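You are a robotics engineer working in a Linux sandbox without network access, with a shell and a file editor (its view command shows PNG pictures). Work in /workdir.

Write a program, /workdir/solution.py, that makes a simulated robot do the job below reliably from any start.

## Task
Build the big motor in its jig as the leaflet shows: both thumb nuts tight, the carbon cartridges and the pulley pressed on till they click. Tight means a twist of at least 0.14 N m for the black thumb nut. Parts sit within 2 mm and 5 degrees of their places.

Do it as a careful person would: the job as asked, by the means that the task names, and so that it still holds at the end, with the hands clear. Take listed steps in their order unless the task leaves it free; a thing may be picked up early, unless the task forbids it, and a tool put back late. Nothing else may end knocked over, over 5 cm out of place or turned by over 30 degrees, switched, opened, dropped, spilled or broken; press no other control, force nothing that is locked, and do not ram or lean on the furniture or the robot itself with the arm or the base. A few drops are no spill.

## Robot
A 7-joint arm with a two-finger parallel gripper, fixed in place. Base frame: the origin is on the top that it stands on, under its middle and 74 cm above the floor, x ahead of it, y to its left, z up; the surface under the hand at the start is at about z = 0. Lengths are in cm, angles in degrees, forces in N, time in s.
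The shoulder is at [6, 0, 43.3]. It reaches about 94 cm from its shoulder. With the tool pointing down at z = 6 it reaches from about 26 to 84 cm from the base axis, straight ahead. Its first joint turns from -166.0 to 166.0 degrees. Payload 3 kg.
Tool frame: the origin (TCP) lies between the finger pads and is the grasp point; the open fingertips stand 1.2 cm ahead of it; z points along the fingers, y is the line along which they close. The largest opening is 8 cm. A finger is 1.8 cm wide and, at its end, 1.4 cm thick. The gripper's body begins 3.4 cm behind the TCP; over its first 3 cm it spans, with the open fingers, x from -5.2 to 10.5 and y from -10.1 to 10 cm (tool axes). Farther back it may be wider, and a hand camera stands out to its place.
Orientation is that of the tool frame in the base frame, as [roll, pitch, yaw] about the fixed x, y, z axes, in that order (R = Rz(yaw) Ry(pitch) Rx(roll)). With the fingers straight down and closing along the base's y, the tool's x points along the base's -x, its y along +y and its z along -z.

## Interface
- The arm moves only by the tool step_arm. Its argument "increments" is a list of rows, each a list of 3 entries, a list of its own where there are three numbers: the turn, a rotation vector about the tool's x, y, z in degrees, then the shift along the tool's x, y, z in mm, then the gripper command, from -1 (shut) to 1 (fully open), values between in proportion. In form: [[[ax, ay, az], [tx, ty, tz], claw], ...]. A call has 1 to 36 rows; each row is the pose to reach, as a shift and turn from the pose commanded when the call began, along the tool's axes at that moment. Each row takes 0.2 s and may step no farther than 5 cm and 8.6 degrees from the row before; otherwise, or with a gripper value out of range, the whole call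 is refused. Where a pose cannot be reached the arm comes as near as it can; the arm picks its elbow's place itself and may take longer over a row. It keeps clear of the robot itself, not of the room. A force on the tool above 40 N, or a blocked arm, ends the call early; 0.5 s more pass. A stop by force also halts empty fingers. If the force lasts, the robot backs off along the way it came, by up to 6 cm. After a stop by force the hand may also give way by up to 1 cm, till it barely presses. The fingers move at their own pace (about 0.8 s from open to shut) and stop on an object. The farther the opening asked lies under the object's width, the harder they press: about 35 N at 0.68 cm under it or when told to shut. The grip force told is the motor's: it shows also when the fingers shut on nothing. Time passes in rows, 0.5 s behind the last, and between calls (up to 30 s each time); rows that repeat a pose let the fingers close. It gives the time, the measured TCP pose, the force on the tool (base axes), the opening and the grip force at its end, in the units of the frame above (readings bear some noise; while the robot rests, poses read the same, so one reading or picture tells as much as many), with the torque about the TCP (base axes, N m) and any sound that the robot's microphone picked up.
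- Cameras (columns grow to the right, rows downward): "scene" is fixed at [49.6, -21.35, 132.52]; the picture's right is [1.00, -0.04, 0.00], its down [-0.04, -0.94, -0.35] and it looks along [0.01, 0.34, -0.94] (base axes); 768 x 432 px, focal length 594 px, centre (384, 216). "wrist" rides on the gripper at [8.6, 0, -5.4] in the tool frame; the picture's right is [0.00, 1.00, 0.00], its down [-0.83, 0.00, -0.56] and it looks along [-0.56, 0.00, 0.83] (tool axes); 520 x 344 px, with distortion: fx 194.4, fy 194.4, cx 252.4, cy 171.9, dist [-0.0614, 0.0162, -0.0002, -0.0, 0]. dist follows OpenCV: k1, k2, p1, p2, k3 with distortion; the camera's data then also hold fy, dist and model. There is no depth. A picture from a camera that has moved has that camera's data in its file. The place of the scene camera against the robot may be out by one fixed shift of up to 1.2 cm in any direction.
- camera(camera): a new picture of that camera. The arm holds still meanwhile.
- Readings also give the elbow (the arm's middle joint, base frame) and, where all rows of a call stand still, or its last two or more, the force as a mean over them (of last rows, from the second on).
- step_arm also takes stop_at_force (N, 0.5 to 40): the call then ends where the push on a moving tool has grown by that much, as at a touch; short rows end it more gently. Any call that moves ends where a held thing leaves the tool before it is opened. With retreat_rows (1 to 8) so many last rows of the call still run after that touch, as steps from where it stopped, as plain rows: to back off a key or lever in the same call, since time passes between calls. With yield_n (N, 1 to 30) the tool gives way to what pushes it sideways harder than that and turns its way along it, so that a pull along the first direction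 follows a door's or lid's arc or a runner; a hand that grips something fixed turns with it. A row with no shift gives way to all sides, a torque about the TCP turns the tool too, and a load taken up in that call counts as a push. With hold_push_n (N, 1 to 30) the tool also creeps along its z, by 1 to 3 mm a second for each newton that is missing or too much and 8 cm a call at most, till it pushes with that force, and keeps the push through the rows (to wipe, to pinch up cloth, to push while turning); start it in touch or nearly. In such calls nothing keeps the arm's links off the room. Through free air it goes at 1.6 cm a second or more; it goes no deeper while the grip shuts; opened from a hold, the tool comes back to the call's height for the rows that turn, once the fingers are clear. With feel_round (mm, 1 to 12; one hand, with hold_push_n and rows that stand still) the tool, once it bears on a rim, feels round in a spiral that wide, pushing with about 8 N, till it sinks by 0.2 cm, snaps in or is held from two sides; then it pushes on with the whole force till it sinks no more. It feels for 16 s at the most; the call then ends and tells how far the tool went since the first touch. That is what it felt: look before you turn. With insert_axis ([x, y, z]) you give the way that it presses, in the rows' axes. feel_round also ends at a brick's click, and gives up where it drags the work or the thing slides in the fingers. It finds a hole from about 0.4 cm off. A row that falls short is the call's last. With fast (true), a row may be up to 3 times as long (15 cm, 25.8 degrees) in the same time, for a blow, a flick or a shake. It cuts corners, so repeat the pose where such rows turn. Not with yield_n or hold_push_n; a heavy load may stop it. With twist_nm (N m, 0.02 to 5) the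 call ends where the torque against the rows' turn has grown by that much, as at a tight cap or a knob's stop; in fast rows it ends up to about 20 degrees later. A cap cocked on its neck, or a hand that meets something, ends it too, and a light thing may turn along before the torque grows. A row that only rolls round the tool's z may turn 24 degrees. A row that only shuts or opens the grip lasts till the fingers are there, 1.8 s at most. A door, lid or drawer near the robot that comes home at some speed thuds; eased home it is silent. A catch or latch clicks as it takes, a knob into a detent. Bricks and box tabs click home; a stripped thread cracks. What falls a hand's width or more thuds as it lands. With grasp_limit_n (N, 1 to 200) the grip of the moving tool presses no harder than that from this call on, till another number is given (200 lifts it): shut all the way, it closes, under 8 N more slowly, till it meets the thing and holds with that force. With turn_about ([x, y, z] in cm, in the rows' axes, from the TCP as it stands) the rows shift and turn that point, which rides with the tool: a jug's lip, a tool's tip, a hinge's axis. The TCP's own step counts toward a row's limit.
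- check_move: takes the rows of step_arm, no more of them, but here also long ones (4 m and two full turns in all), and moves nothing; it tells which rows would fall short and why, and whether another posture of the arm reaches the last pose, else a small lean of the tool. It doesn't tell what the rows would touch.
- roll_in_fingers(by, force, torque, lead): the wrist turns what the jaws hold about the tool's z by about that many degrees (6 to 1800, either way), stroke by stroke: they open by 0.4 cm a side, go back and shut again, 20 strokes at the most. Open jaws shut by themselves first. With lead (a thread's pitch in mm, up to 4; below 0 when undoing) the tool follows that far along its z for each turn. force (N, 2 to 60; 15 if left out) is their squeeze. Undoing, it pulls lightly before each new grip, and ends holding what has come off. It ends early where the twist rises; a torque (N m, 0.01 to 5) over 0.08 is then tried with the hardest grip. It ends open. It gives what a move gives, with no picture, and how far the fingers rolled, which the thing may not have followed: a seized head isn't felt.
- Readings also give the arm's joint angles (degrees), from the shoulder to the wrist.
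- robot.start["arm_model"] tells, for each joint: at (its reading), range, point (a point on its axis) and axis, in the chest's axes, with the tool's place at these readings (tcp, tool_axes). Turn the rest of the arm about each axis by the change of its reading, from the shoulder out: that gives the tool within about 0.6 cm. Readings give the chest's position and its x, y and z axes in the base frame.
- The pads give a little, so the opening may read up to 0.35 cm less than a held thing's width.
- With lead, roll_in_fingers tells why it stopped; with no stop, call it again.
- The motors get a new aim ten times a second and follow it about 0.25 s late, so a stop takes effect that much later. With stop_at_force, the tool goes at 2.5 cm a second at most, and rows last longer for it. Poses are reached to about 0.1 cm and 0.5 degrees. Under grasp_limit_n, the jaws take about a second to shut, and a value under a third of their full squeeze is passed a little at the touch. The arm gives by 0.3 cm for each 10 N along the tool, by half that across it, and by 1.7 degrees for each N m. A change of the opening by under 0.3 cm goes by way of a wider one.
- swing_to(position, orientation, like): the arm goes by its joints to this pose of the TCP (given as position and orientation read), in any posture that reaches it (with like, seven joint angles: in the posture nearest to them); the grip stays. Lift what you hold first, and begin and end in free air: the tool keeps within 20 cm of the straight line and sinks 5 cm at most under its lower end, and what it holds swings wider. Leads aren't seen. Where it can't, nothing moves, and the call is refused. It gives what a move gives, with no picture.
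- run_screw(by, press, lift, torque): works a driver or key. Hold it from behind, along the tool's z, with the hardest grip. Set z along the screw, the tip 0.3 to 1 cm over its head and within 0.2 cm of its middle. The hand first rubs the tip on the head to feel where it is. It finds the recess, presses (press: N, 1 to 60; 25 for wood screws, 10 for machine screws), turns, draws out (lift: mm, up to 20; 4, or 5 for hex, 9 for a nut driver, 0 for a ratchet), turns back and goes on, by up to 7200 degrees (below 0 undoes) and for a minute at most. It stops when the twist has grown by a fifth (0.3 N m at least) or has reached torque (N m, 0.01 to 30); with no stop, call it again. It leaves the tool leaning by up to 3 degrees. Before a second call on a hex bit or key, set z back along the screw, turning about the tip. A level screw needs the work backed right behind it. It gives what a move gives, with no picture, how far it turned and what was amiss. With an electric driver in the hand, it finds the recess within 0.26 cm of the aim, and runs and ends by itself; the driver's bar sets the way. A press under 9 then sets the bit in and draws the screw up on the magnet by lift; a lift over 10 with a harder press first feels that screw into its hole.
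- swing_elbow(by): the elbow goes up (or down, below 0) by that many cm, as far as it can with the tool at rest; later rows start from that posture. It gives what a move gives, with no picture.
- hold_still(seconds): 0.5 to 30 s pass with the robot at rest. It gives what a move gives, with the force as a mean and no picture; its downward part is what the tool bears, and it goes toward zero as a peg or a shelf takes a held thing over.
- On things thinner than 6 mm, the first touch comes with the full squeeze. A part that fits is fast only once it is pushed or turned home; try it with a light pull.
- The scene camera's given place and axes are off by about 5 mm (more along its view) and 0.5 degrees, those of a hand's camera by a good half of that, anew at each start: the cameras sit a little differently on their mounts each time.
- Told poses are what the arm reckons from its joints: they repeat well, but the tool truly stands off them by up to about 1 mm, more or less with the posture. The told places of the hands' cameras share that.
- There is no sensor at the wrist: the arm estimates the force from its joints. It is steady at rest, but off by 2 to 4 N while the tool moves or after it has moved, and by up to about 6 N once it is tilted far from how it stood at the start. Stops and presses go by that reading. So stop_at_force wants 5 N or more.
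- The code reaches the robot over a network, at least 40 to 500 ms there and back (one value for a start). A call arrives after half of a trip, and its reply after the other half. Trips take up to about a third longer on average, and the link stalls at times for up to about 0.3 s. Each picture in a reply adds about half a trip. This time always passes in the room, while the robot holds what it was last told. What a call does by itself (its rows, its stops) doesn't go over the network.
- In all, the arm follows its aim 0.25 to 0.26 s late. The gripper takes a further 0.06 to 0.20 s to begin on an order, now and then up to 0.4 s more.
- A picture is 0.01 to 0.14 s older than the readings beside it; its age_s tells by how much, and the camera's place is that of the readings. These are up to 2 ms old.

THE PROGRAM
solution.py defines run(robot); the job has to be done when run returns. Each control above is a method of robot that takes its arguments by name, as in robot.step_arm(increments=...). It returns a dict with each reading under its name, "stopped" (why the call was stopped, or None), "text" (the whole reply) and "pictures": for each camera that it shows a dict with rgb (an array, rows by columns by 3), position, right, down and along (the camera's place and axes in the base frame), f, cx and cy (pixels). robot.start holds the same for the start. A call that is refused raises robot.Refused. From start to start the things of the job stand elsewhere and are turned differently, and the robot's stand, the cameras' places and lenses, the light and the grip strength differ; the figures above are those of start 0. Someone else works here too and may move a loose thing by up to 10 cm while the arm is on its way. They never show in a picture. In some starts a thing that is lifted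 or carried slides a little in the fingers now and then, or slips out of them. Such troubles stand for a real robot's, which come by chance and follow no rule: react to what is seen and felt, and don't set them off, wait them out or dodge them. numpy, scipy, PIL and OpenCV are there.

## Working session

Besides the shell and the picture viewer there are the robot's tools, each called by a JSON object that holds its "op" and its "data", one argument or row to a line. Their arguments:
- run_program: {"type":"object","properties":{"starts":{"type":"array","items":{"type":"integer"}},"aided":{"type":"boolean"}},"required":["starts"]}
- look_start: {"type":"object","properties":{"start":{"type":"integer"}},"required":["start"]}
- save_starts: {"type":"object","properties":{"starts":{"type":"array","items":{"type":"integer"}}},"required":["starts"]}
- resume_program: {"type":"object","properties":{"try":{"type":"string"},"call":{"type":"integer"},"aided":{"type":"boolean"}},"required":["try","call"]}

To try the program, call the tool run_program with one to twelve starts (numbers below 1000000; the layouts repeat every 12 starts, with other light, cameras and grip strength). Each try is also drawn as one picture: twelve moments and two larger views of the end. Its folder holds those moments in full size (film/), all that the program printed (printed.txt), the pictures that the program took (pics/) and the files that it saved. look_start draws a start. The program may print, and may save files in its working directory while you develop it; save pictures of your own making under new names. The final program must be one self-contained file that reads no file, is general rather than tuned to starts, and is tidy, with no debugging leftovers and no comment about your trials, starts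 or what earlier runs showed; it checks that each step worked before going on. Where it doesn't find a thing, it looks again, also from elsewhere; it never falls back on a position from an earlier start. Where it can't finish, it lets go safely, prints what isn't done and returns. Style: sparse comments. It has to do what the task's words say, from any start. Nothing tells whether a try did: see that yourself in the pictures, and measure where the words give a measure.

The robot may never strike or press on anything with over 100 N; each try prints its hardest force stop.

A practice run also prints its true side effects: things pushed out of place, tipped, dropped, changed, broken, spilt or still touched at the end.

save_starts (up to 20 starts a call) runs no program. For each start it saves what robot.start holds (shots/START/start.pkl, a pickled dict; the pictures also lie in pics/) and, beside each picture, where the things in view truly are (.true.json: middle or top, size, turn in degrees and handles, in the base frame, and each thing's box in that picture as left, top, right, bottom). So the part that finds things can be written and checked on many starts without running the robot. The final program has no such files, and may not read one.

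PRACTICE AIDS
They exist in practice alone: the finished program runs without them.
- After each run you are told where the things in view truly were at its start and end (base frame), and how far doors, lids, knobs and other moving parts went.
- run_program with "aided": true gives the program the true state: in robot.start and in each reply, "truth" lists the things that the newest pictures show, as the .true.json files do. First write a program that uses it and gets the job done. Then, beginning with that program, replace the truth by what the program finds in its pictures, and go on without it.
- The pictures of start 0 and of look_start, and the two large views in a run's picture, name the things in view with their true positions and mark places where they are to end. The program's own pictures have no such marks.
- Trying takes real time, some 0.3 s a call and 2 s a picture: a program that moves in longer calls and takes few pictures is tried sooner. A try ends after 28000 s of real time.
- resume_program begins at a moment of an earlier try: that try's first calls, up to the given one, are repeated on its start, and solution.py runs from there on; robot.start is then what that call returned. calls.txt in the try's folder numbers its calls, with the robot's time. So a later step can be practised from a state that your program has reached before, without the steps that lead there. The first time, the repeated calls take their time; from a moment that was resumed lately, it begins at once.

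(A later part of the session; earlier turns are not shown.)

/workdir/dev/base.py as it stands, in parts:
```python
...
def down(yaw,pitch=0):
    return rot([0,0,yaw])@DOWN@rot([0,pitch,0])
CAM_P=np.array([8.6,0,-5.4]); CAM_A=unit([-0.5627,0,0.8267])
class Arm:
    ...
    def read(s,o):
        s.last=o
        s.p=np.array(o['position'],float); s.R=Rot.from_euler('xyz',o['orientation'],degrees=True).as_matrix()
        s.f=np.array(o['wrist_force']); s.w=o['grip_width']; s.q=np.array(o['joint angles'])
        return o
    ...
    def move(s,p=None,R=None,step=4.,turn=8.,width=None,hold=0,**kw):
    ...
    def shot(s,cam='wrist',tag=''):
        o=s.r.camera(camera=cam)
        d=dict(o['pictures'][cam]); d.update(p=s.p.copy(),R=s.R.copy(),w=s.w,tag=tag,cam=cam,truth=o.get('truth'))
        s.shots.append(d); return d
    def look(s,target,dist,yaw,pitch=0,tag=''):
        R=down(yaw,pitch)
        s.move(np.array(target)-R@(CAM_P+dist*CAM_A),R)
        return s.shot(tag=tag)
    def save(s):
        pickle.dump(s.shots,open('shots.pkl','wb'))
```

View /workdir/runs/004_start4/film.png

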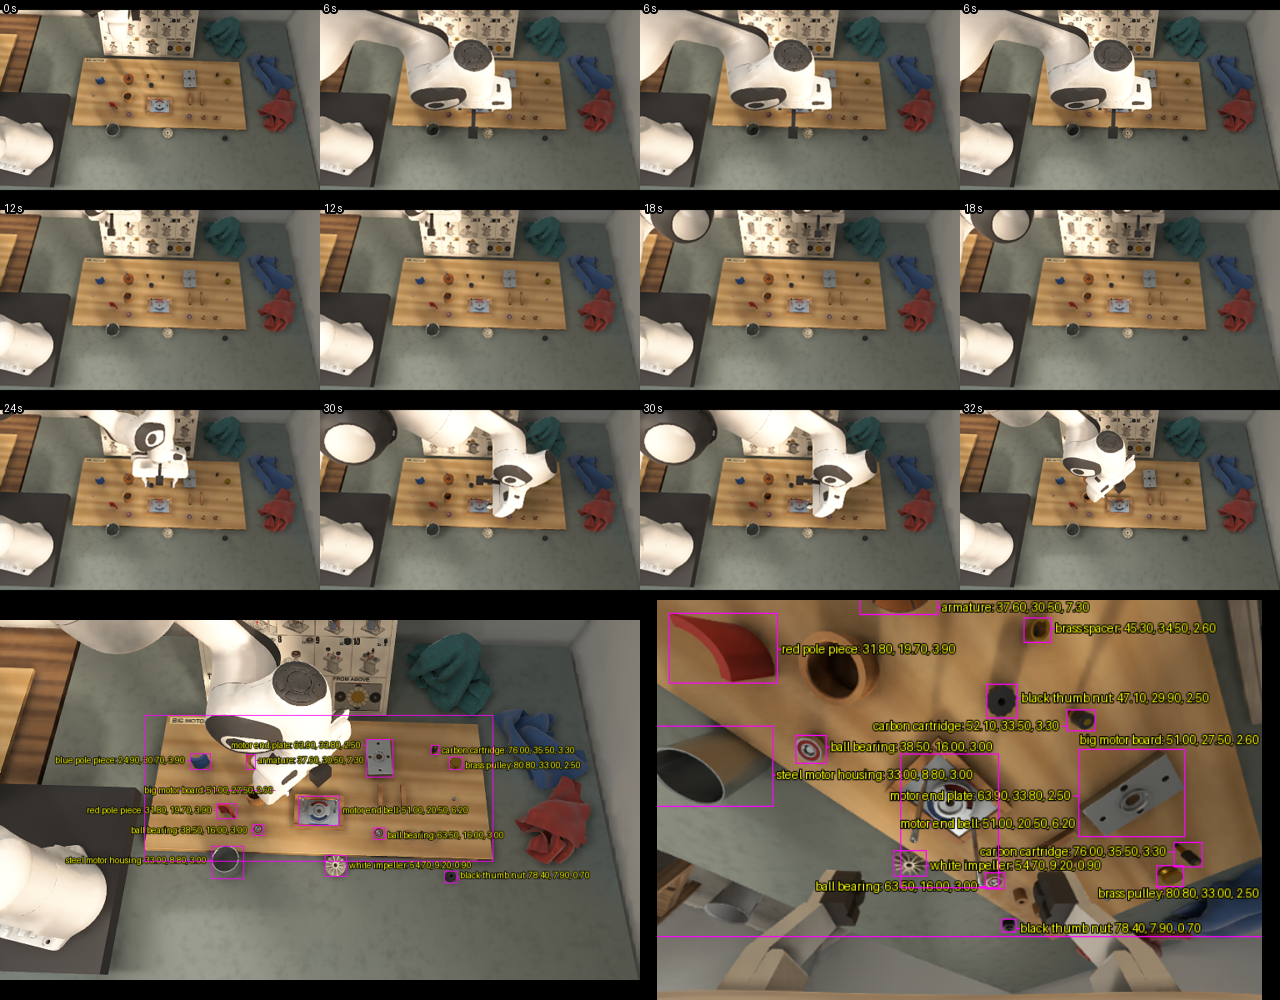

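```bash
cd /workdir; cat > dev/mont.py <<'EOF'
import sys,pickle,cv2,numpy as np
def mont(ims,cols,sc,out,labels=None):
    ims=[cv2.resize(np.ascontiguousarray(i),None,fx=sc,fy=sc,interpolation=cv2.INTER_CUBIC) for i in ims]
    h=max(i.shape[0] for i in ims); w=max(i.shape[1] for i in ims)
    rows=(len(ims)+cols-1)//cols
    M=np.zeros((rows*h,cols*w,3),np.uint8)
    for k,i in enumerate(ims):
        if labels: cv2.putText(i,str(labels[k]),(3,14),0,.5,(255,255,0),1)
        M[k//cols*h:k//cols*h+i.shape[0],k%cols*w:k%cols*w+i.shape[1]]=i
    cv2.imwrite(out,M[:,:,::-1])
if __name__=='__main__':
    S=pickle.load(open(sys.argv[1]+'/shots.pkl','rb'))
    idx=eval(sys.argv[2]); idx=list(idx) if idx is not None else range(len(S))
    cols=int(sys.argv[3]); sc=float(sys.argv[4])
    flip=len(sys.argv)>5 and 'f' in sys.argv[5]
    crop=eval(sys.argv[6]) if len(sys.argv)>6 else None
    ims=[S[i]['rgb'] for i in idx]
    if crop: ims=[i[crop[1]:crop[3],crop[0]:crop[2]] for i in ims]
    if flip: ims=[i[::-1,::-1] for i in ims]
    mont(ims,cols,sc,'/workdir/pics/v.png',[f"{i} {S[i].get('tag','')}" for i in idx])
    print(len(S))
EOF
python3 dev/mont.py runs/004_start4 "range(3,9)" 3 1.2 f; cp pics/v.png pics/v1.png;  python3 dev/mont.py runs/004_start4 "range(9,15)" 3 1.2 f
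```

```text
15
15
```

View /workdir/pics/v1.png

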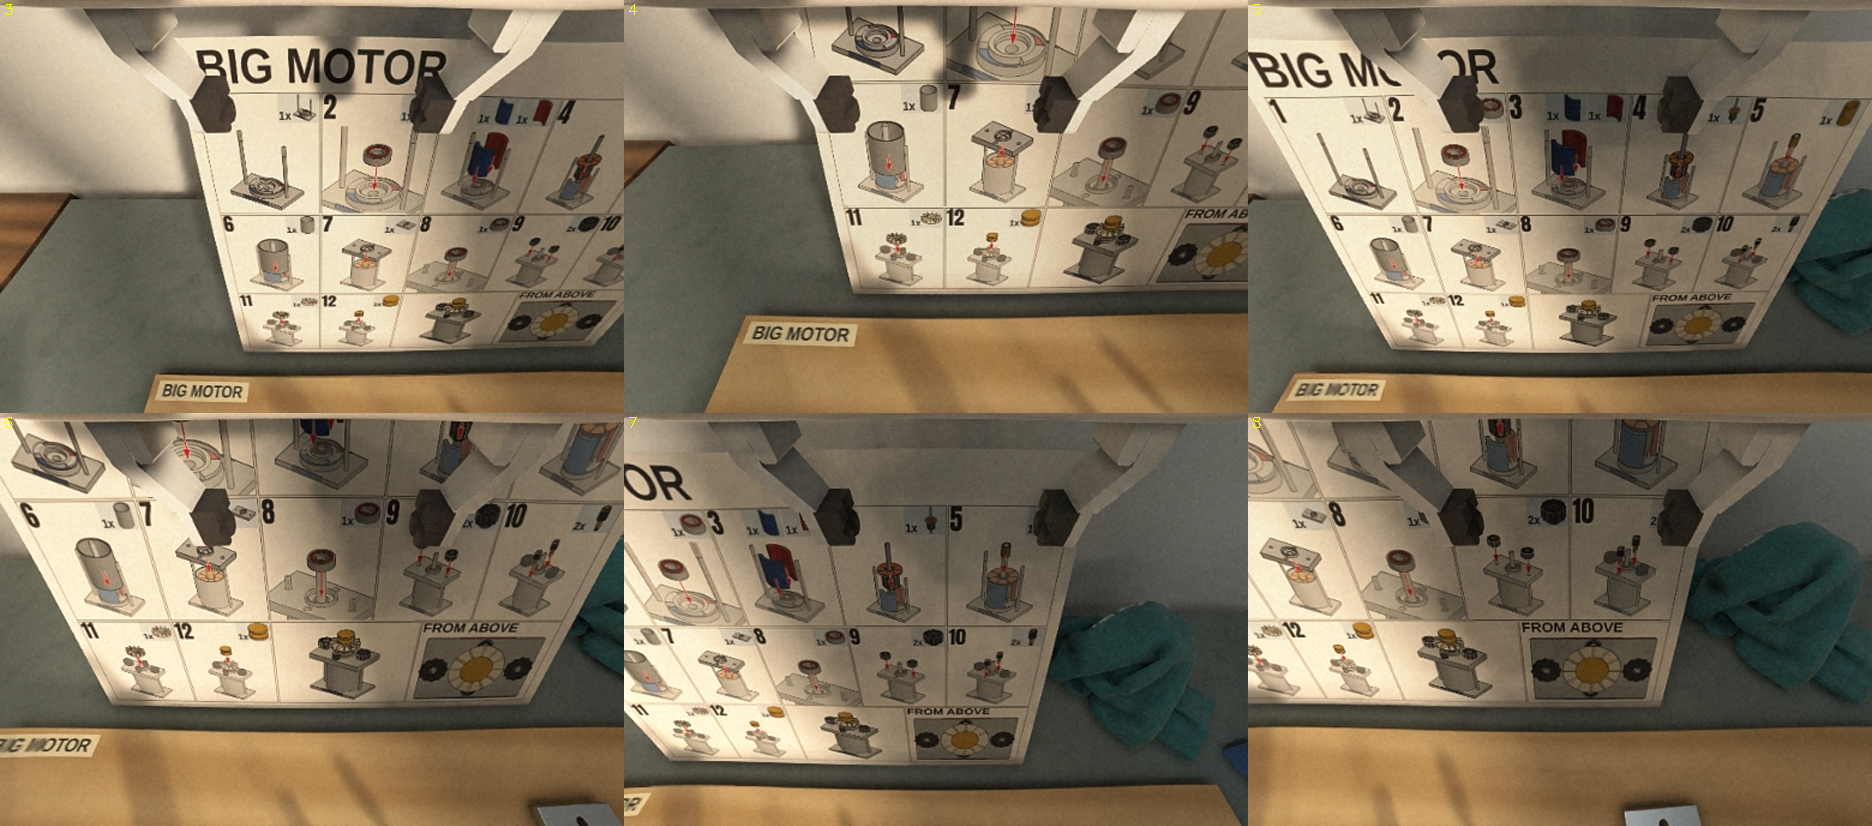

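View /workdir/pics/v.png

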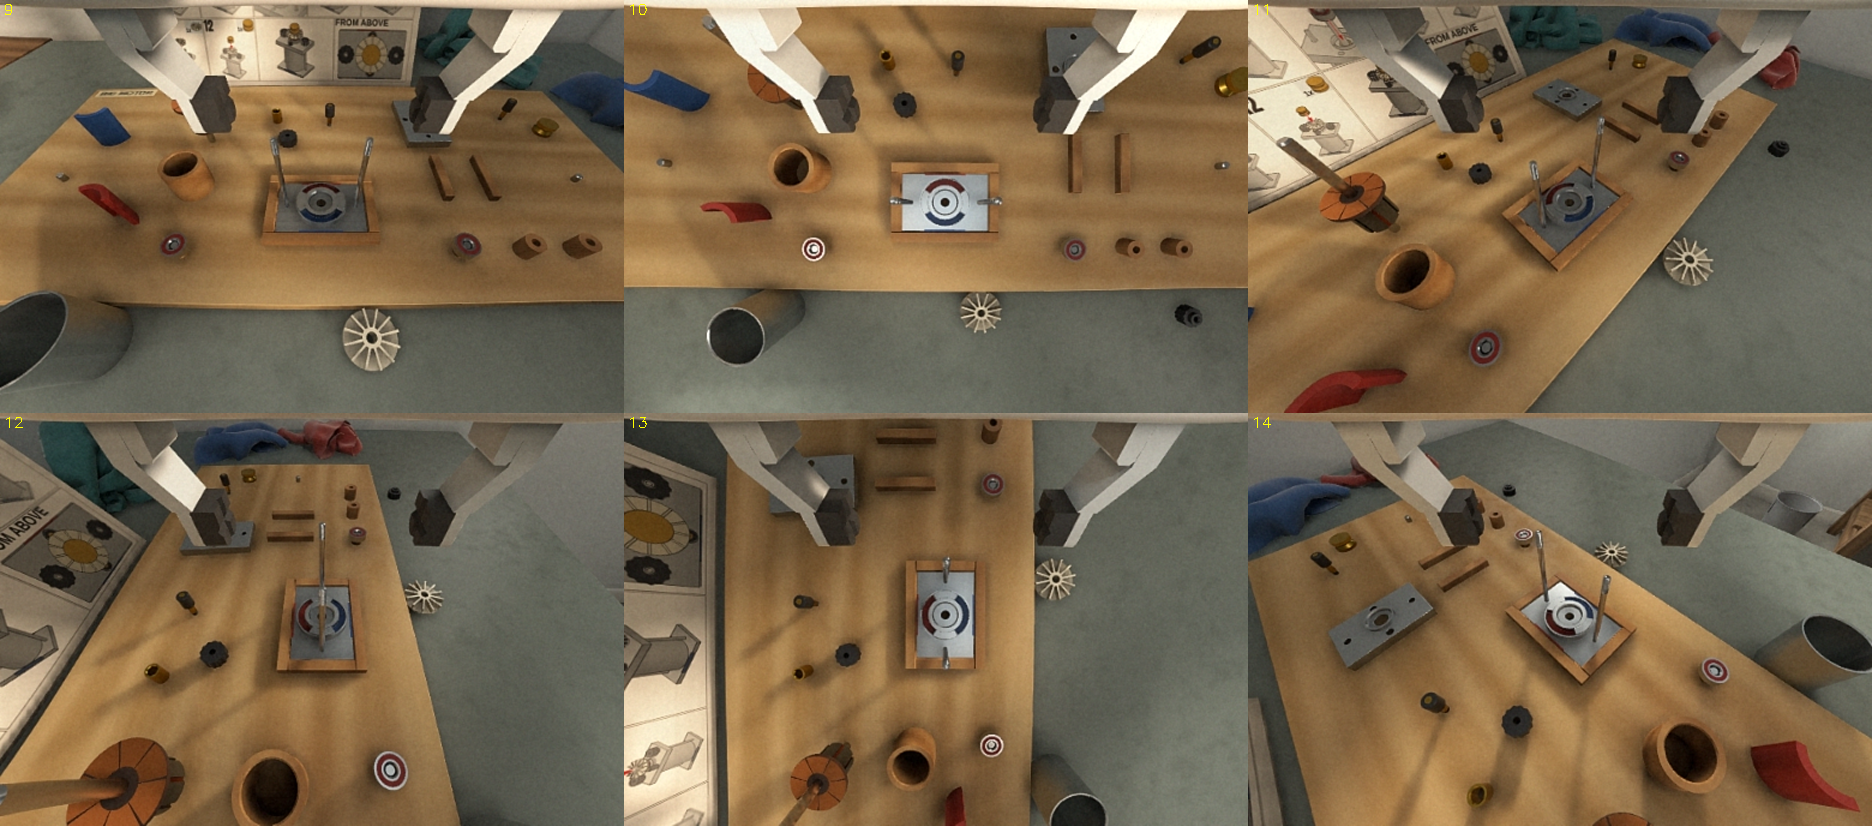

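```bash
cd /workdir; cat > dev/e2.py <<'EOF'
def run(robot):
    a=Arm(robot)
    a.move([50,20,30],down(0))
    a.move([50,20,30],down(90))
    for x in (30,38,46,54,60):
        for z in (19,12,5):
            a.look([x,50.3+(z-13)*.42+2.5,z],12.5,90,-25 if z>6 else -12,tag='leaf')
    a.move([51,30,30],down(90))
    T=[('bell',[51,20.5,3],19),('bear',[38.5,16,3],13),('red',[31.8,19.7,4],14),('arm',[37.6,30.5,7],17),('spacer',[45.3,34.5,2.6],13),
       ('nut',[47.1,29.9,2.5],13),('cart',[52.1,33.5,3.3],13),('plate',[63.9,33.8,2.5],14),('imp',[54.7,9.2,1],14),('hous',[33,8.8,3],16),('nutU',[78.4,7.9,.7],13),('pul',[80.8,33,2.5],13)]
    for n,c,d in T:
        c=np.array(c); az=np.degrees(np.arctan2(c[1],c[0]-6))
        far=np.hypot(*c[:2])>70
        for yaw,pitch in ((az,0),(az,-20),(az+(60 if not far else 30),0),(az,30 if not far else 10)):
            R=down(yaw,pitch); P=c-R@(CAM_P+d*CAM_A)
            lift=max(0,(c[2]+3.5 if n not in('arm','bell') else 13.5 if pitch<20 else 8)-P[2])
            P=P+[0,0,lift]
            a.move([*a.cp[:2],max(a.cp[2],17)]); a.move([*P[:2],max(P[2],17)],R); a.move(P,R,hold=1); a.shot(tag=n)
    a.move([*a.cp[:2],25])
    a.save()
EOF
cat dev/base.py dev/e2.py > solution.py
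```

```text
(no output)
```

{"op": "run_program", "data": {
  "starts": [4]
}}

```text
start 4: the program ran to its end; ended at 256 s after 226 calls; force stops 5, the hardest at 48 N; side effects: none; picture: runs/005_start4/film.png
truly, at the start (base frame, cm): red pole piece middle [31.8, 19.7, 3.9], turned -21.0 degrees; blue pole piece middle [24.9, 30.7, 3.9], turned 24.0 degrees; ball bearing middle [38.5, 16.0, 3.0], turned 0.0 degrees; ball bearing middle [63.5, 16.0, 3.0], turned 0.0 degrees; armature middle [37.6, 30.5, 7.3], turned -155.0 degrees; steel motor housing middle [33.0, 8.8, 3.0], turned 174.0 degrees; brass spacer middle [45.3, 34.5, 2.6], turned 123.0 degrees; motor end plate middle [63.9, 33.8, 2.5], turned -87.0 degrees; white impeller middle [54.7, 9.2, 0.9], turned -18.0 degrees; black thumb nut middle [47.1, 29.9, 2.5], turned -150.0 degrees; black thumb nut middle [78.4, 7.9, 0.7], turned -158.0 degrees; carbon cartridge middle [52.1, 33.5, 3.3], turned -130.0 degrees; carbon cartridge middle [76.0, 35.5, 3.3], turned 30.0 degrees; brass pulley middle [80.8, 33.0, 2.5], turned 18.0 degrees; leaflet middle [45.0, 55.5, 13.3], turned 0.0 degrees; big motor board middle [51.0, 27.5, 2.6], turned 0.0 degrees
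truly, at the end (base frame, cm): red pole piece middle [31.8, 19.7, 3.9], turned -21.0 degrees; ball bearing middle [38.5, 16.0, 3.0], turned 0.0 degrees; ball bearing middle [63.5, 16.0, 3.0], turned 0.0 degrees; armature middle [37.6, 30.5, 7.3], turned -155.0 degrees; steel motor housing middle [33.0, 8.8, 3.0], turned 174.0 degrees; brass spacer middle [45.3, 34.5, 2.6], turned 123.0 degrees; motor end plate middle [63.9, 33.8, 2.5], turned -87.0 degrees; white impeller middle [54.7, 9.2, 0.9], turned -18.0 degrees; black thumb nut middle [47.1, 29.9, 2.5], turned -150.0 degrees; black thumb nut middle [78.4, 7.9, 0.7], turned -158.0 degrees; carbon cartridge middle [52.1, 33.5, 3.3], turned -130.0 degrees; carbon cartridge middle [76.0, 35.5, 3.3], turned 30.0 degrees; brass pulley middle [80.8, 33.0, 2.5], turned 18.0 degrees; red shop rag middle [101.4, 19.7, 1.9], its own corners [[101.1, 17.0, 0.1], [97.7, 12.8, 3.1], [103.9, 13.7, 3.4], [109.3, 29.8, 0.1]], 26% lying open; blue shop rag middle [100.0, 39.3, 1.6], its own corners [[105.1, 47.1, 1.3], [95.3, 43.6, 0.1], [97.9, 30.5, 0.2], [111.1, 38.2, 0.4]], 34% lying open; motor end bell middle [51.0, 20.5, 6.2], turned 0.0 degrees
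STOP stopped in row 2: the force on the tool passed its limit at 40 N (the readings are from after the stop); the commanded pose is now the measured one
STOP stopped in row 2: the force on the tool passed its limit at 40 N (the readings are from after the stop); the commanded pose is now the measured one
STOP stopped in row 4: the force on the tool passed its limit at 40 N (the readings are from after the stop); the commanded pose is now the measured one
STOP stopped in row 4: the force on the tool passed its limit at 48 N (the readings are from after the stop); the commanded pose is now the measured one
STOP stopped in row 4: the force on the tool passed its limit at 40 N (the readings are from after the stop); the commanded pose is now the measured one
```

```bash
cd /workdir; grep -n -i "stop" runs/005_start4/calls.txt | head; head -40 runs/005_start4/calls.txt | tr '\n' ';'; python3 dev/mont.py runs/005_start4 "[0,3,6,9,12,1,4,7,10,13,2,5,8,11,14]" 5 1 f "(70,20,440,300)"; python3 -c "
import pickle,numpy as np
S=pickle.load(open('runs/005_start4/shots.pkl','rb'))
for s in S[:15]: print(s['p'],np.round(s['R'][:,2],2))"
```

```text
1 1.8 s step_arm;2 4.8 s step_arm;3 7.6 s step_arm;4 7.8 s camera;5 8.8 s step_arm;6 8.9 s camera;7 10.3 s step_arm;8 10.5 s camera;9 12.1 s step_arm;10 12.2 s camera;11 13.3 s step_arm;12 13.4 s camera;13 14.8 s step_arm;14 14.9 s camera;15 16.7 s step_arm;16 16.8 s camera;17 17.9 s step_arm;18 18.0 s camera;19 19.2 s step_arm;20 19.3 s camera;21 21.0 s step_arm;22 21.1 s camera;23 22.2 s step_arm;24 22.3 s camera;25 23.6 s step_arm;26 23.7 s camera;27 25.1 s step_arm;28 25.2 s camera;29 26.5 s step_arm;30 26.6 s camera;31 27.7 s step_arm;32 27.8 s camera;33 30.1 s step_arm;34 30.9 s step_arm;35 33.3 s step_arm;36 34.3 s step_arm;37 34.4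 s camera;38 35.3 s step_arm;39 37.1 s step_arm;40 38.1 s step_arm;63
[29.97 54.7  24.12] [-0.    0.42 -0.91]
[29.96 51.73 17.21] [-0.    0.42 -0.91]
[30.12 50.08 10.56] [ 0.    0.22 -0.98]
[37.99 54.65 24.18] [-0.    0.42 -0.91]
[38.01 51.73 17.16] [ 0.    0.42 -0.91]
[37.94 50.12 10.67] [ 0.    0.23 -0.97]
[46.05 54.63 24.17] [-0.    0.42 -0.91]
[46.06 51.73 17.24] [ 0.    0.42 -0.91]
[46.08 49.9  10.19] [-0.    0.21 -0.98]
[54.05 54.65 24.21] [-0.    0.42 -0.91]
[54.06 51.76 17.18] [-0.    0.42 -0.91]
[54.11 49.94 10.2 ] [-0.    0.21 -0.98]
[60.06 54.63 24.16] [-0.    0.42 -0.91]
[60.   51.73 17.18] [ 0.    0.42 -0.91]
[60.09 49.99 10.24] [ 0.    0.21 -0.98]
```

View /workdir/pics/v.png

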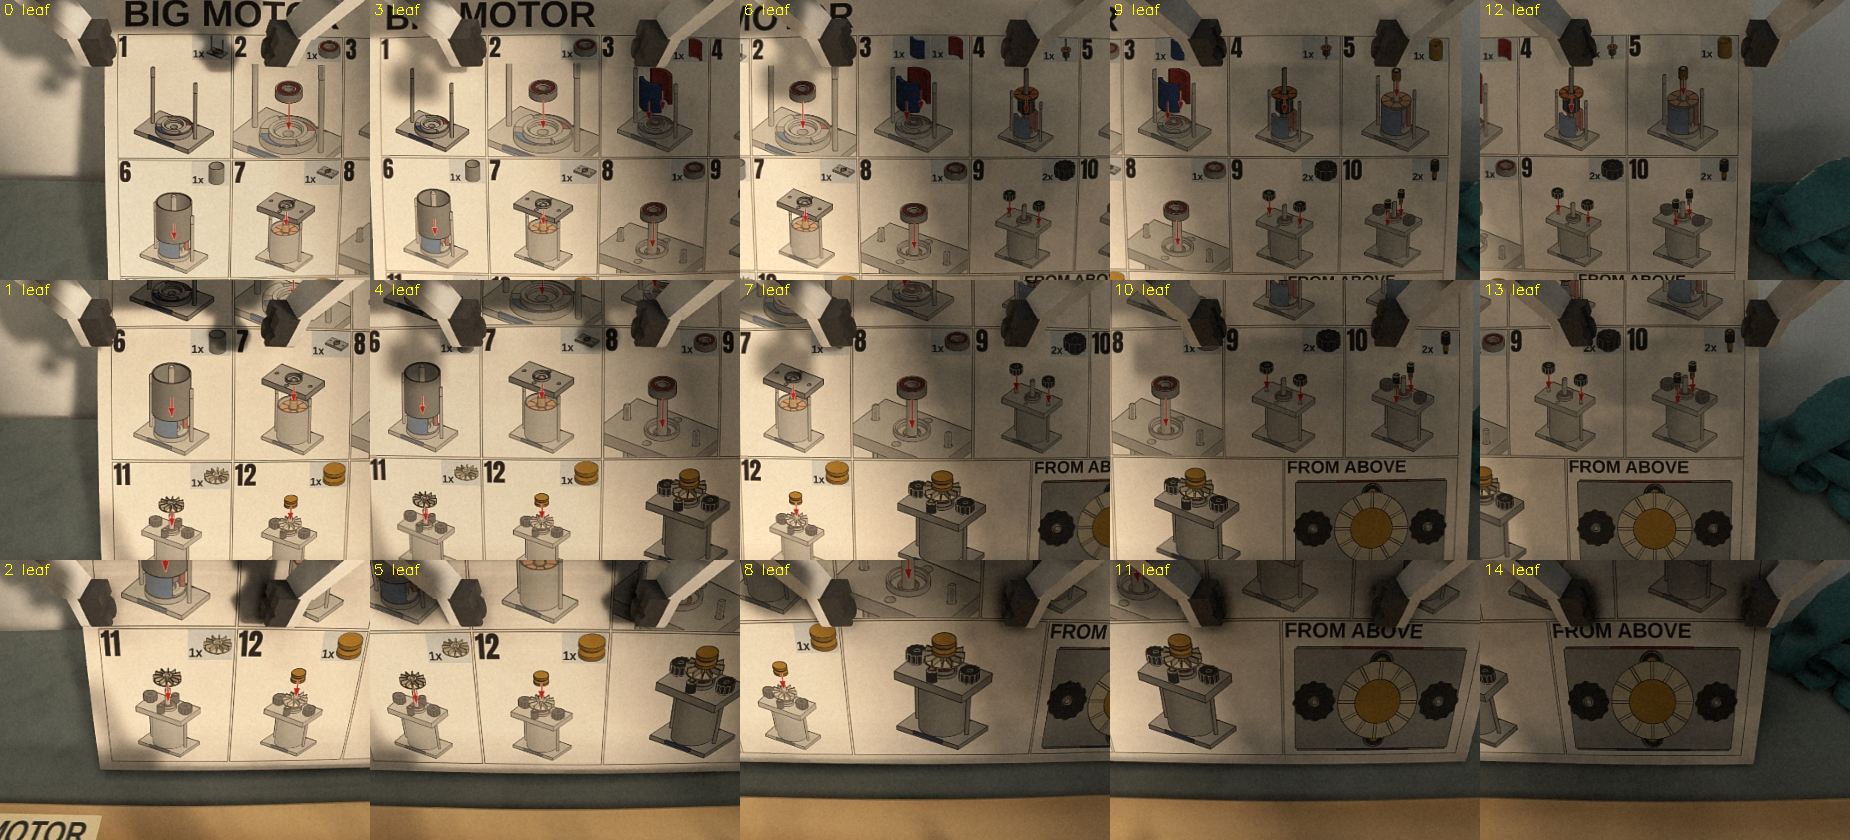

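```bash
cd /workdir; python3 dev/mont.py runs/005_start4 "[14,4,7,8]" 2 2.5 f "(110,30,410,290)"; cp pics/v.png pics/v1.png; python3 dev/mont.py runs/005_start4 "[15,16,17,18,43,44,45,46,27,28,29,30]" 4 2.3 f "(152,82,352,282)"
```

```text
63
63
```

View /workdir/pics/v1.png

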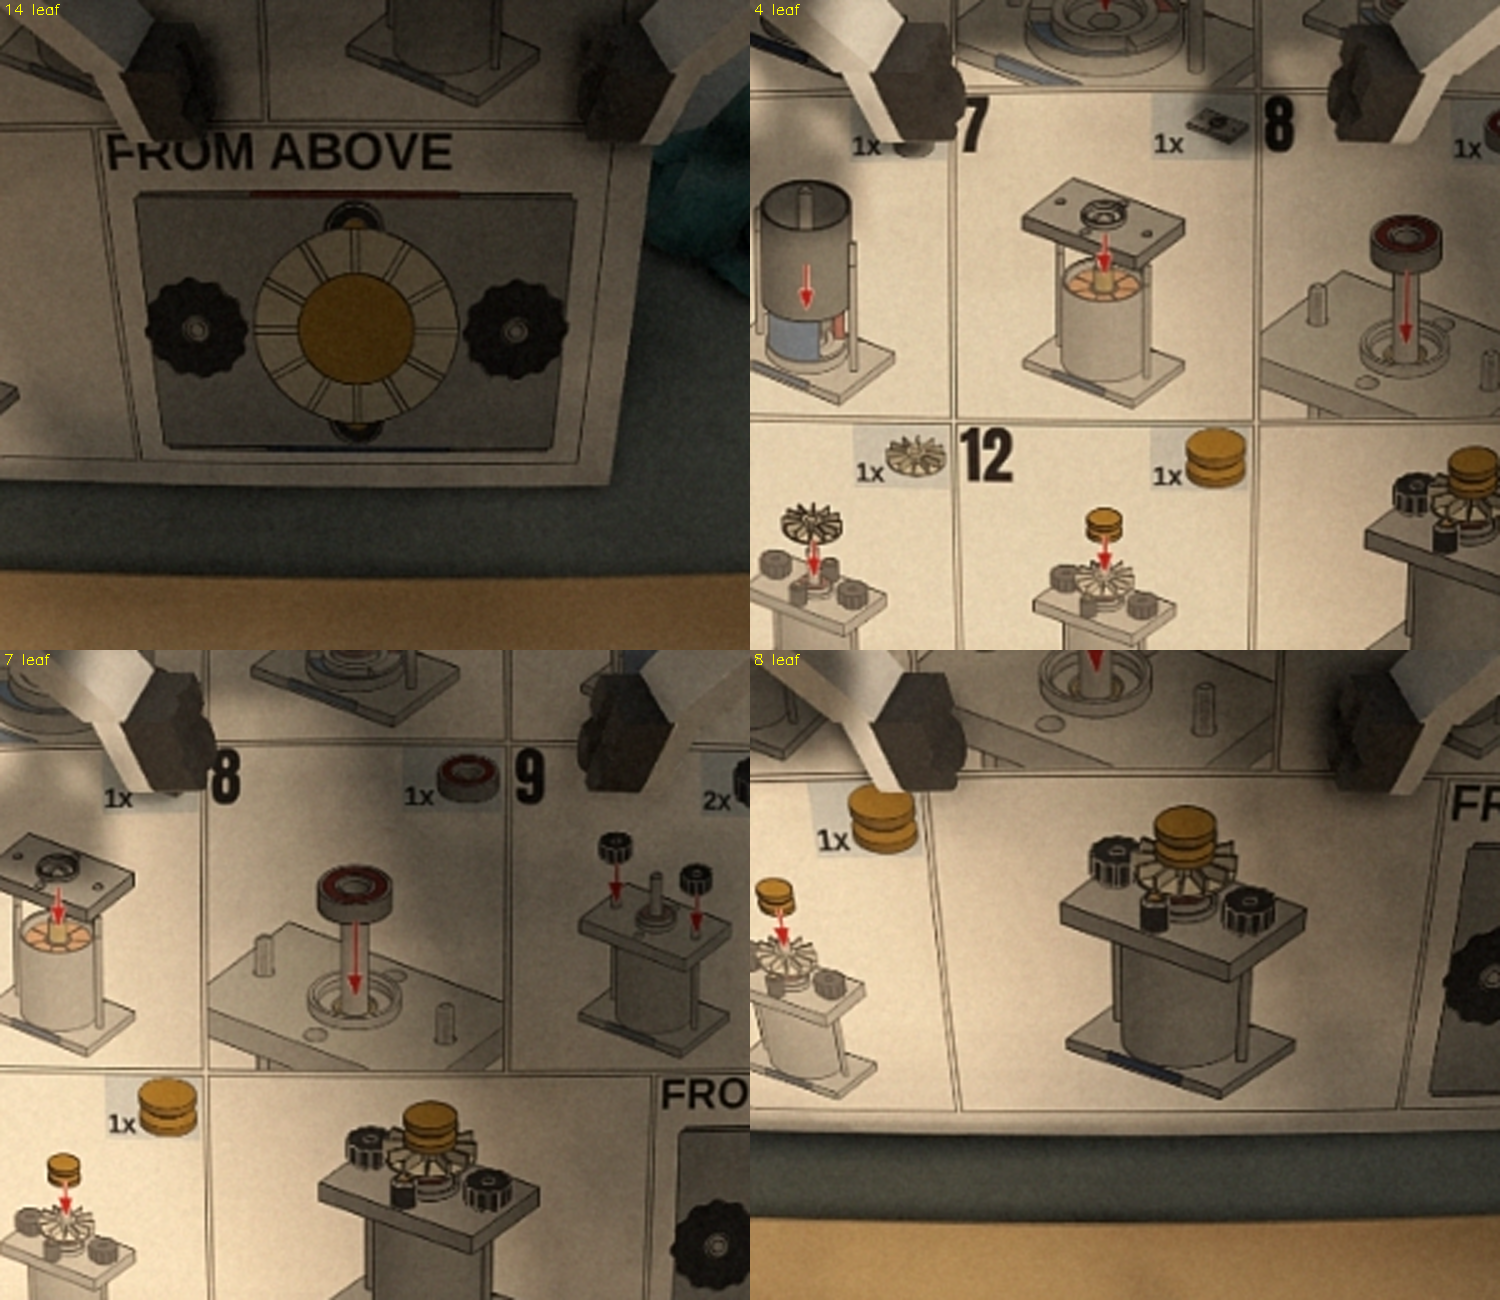

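View /workdir/pics/v.png

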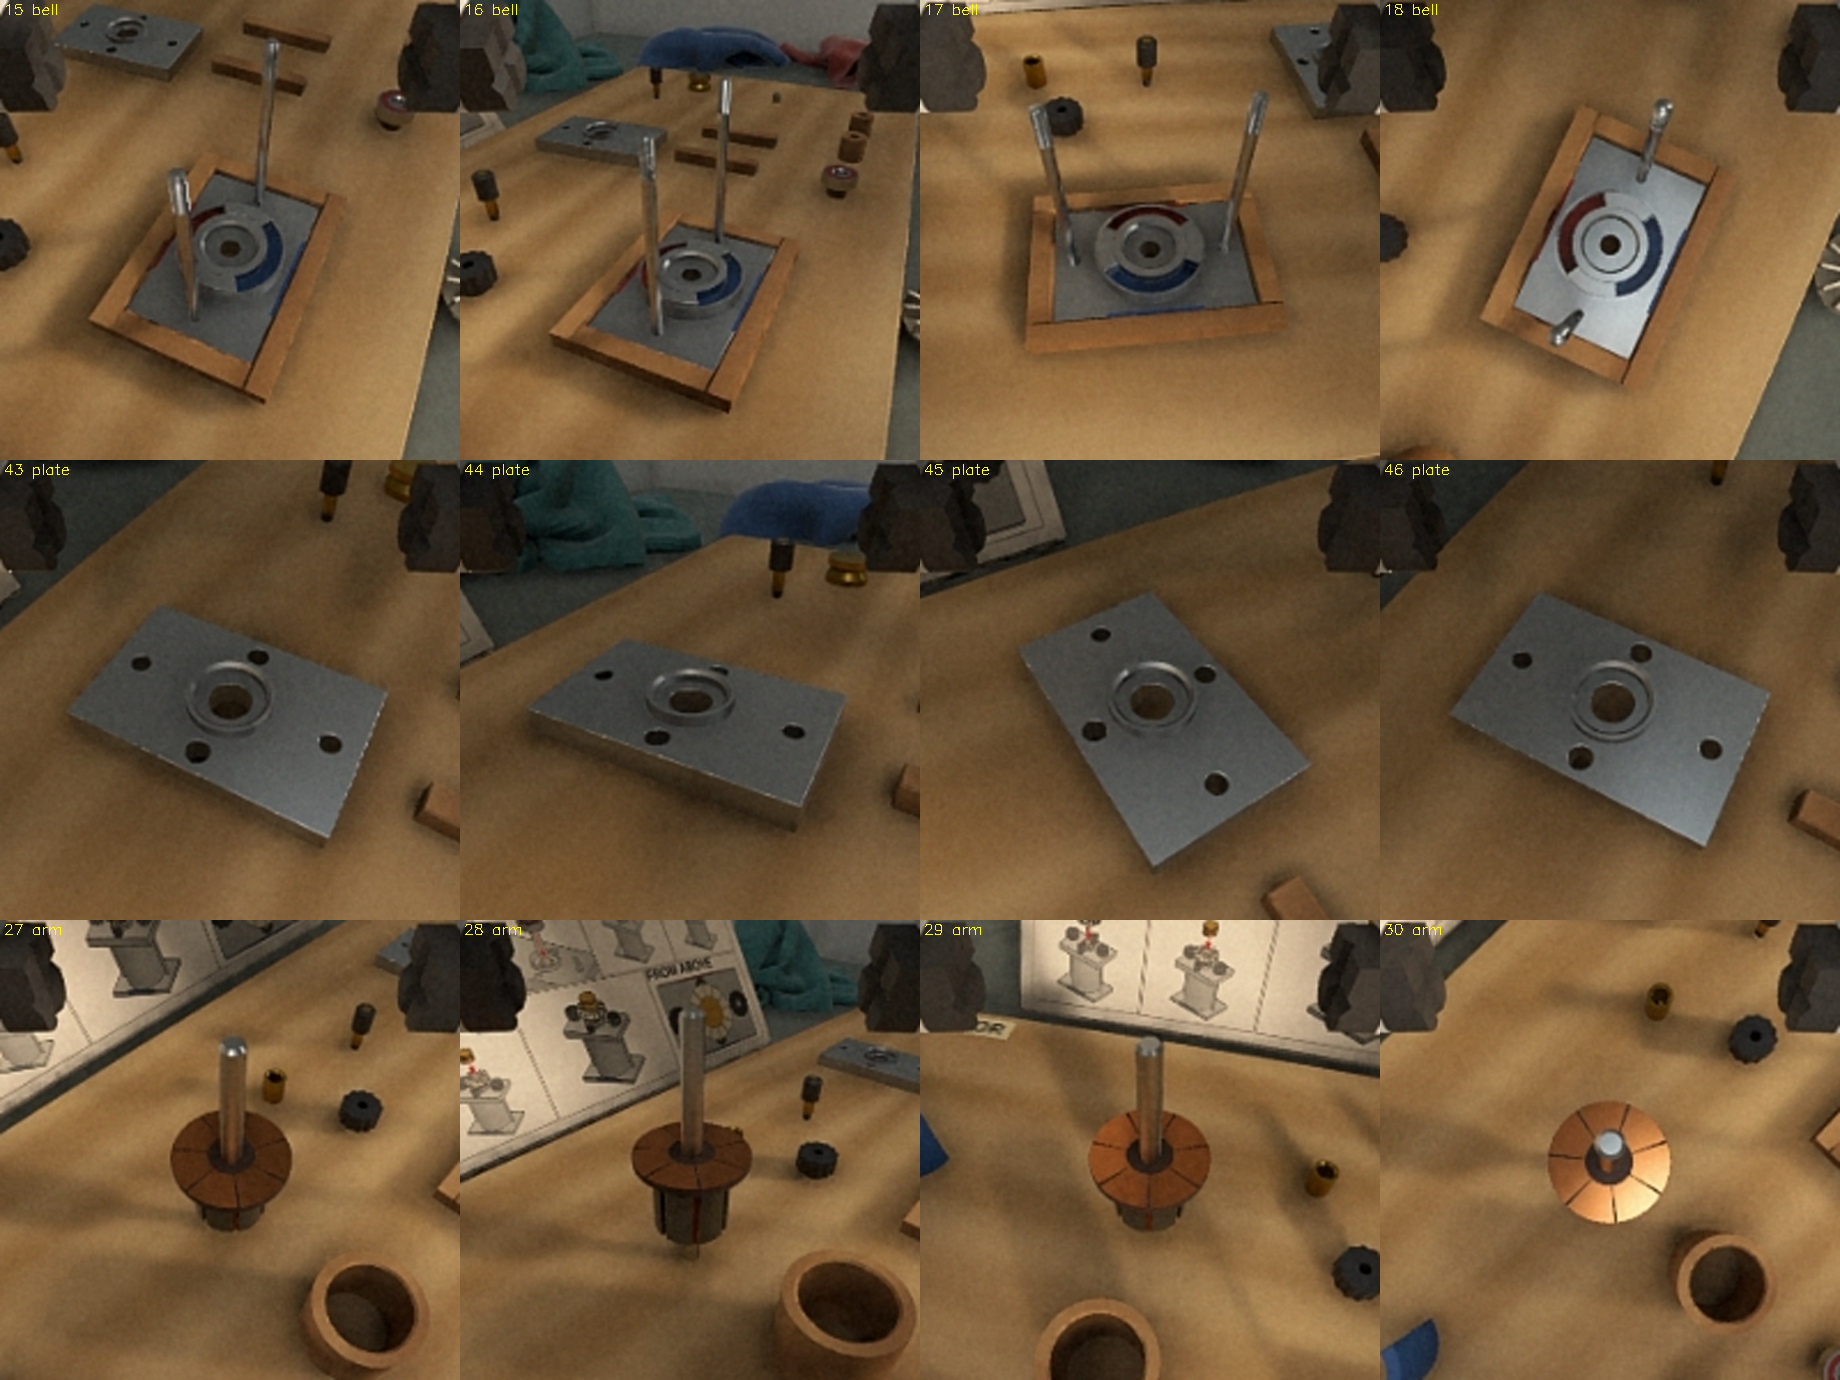

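```bash
cd /workdir; python3 dev/mont.py runs/005_start4 "[19,20,22,31,32,34,35,36,38,39,40,42,55,56,58,59,60,62]" 6 4.2 f "(216,136,288,208)"; cp pics/v.png pics/v1.png; python3 dev/mont.py runs/005_start4 "[23,24,25,26,47,48,49,50,51,52,53,54]" 4 3 f "(192,112,312,232)"
```

```text
63
63
```

View /workdir/pics/v1.png

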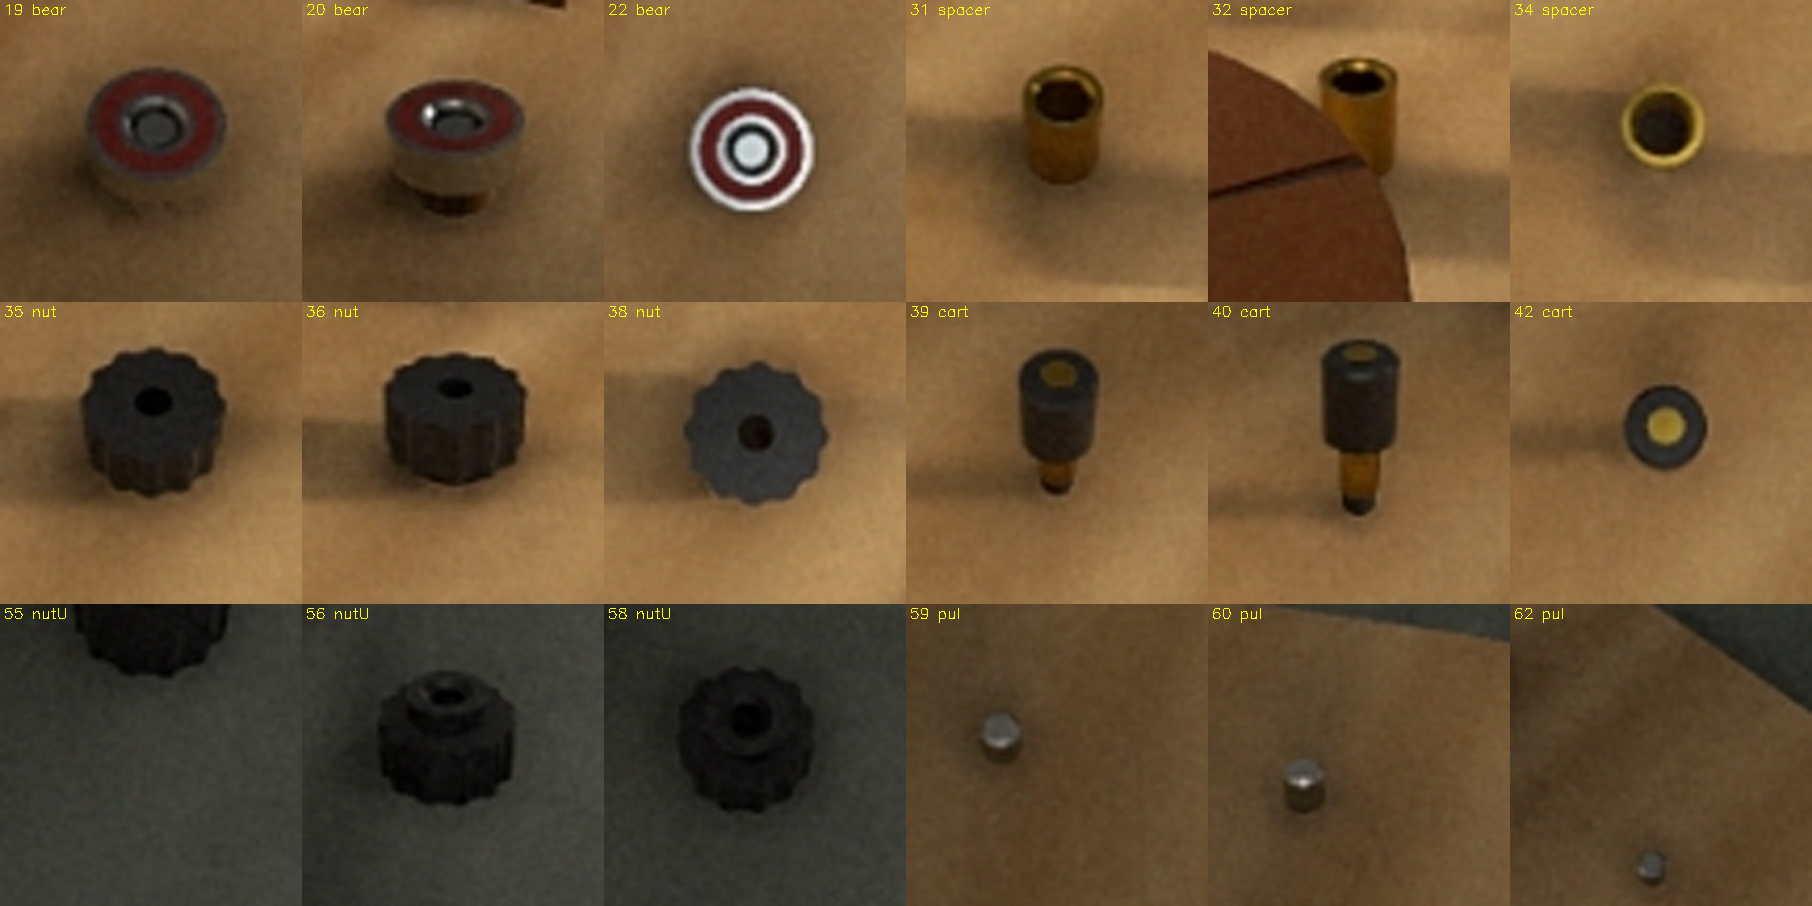

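View /workdir/pics/v.png

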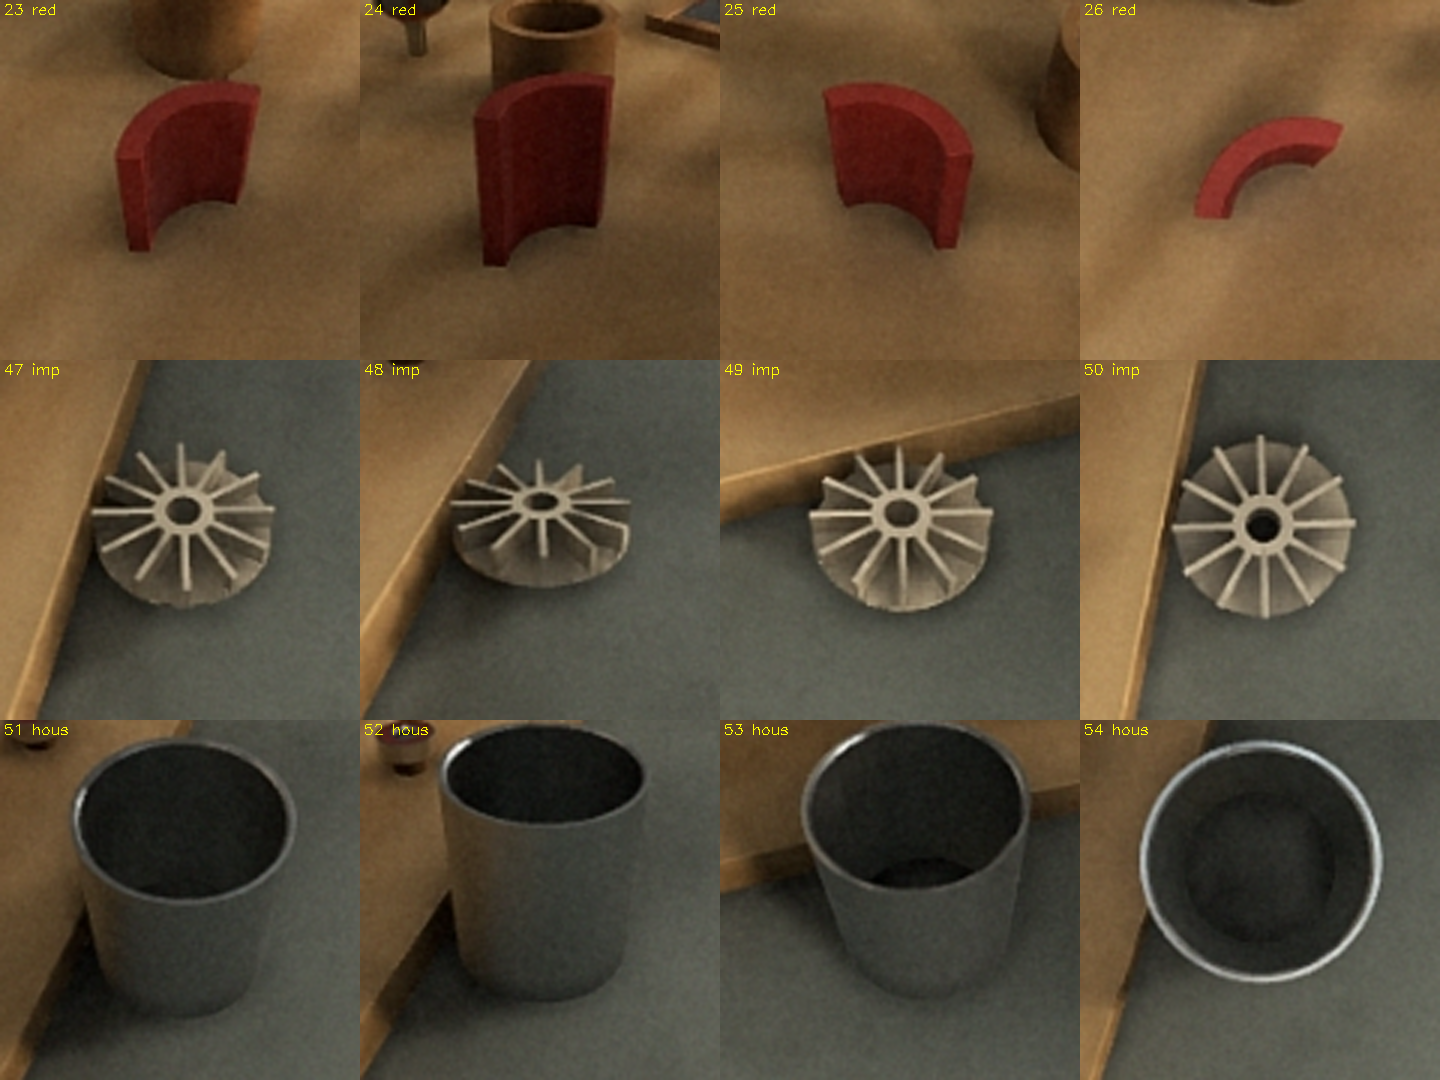

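```bash
cd /workdir; cat > dev/e3.py <<'EOF'
def run(robot):
    a=Arm(robot)
    c=robot.start['pictures']['scene']
    P=c['position']+36*c['along']
    a.move([50,0,45],down(0))
    r,d,al=c['right'],c['down'],c['along']
    def go(p,R,tag):
        try:
            o=a.read(robot.swing_to(position=list(map(float,p)),orientation=list(map(float,Rot.from_matrix(R).as_euler('xyz',degrees=True)))))
            a.cp,a.cR=a.p.copy(),a.R.copy(); a.shot('scene',tag)
        except robot.Refused as e: print(tag,e)
    P=P+r*8
    go(P,np.column_stack([-d,al,r]) if np.linalg.det(np.column_stack([-d,al,r]))>0 else np.column_stack([d,al,r]),'side')
    go(P,np.column_stack([al,np.cross(r,al),r]),'negx')
    go(P,np.column_stack([-al,np.cross(r,-al),r]),'posx')
    a.move(width=2,hold=4); a.shot('scene','posx2'); a.shot('wrist','w2')
    a.move(width=0,hold=4); a.shot('wrist','w0')
    go(P,np.column_stack([d,np.cross(-al,d),-al]),'front')
    a.save()
EOF
cat dev/base.py dev/e3.py > solution.py
```

```text
(no output)
```

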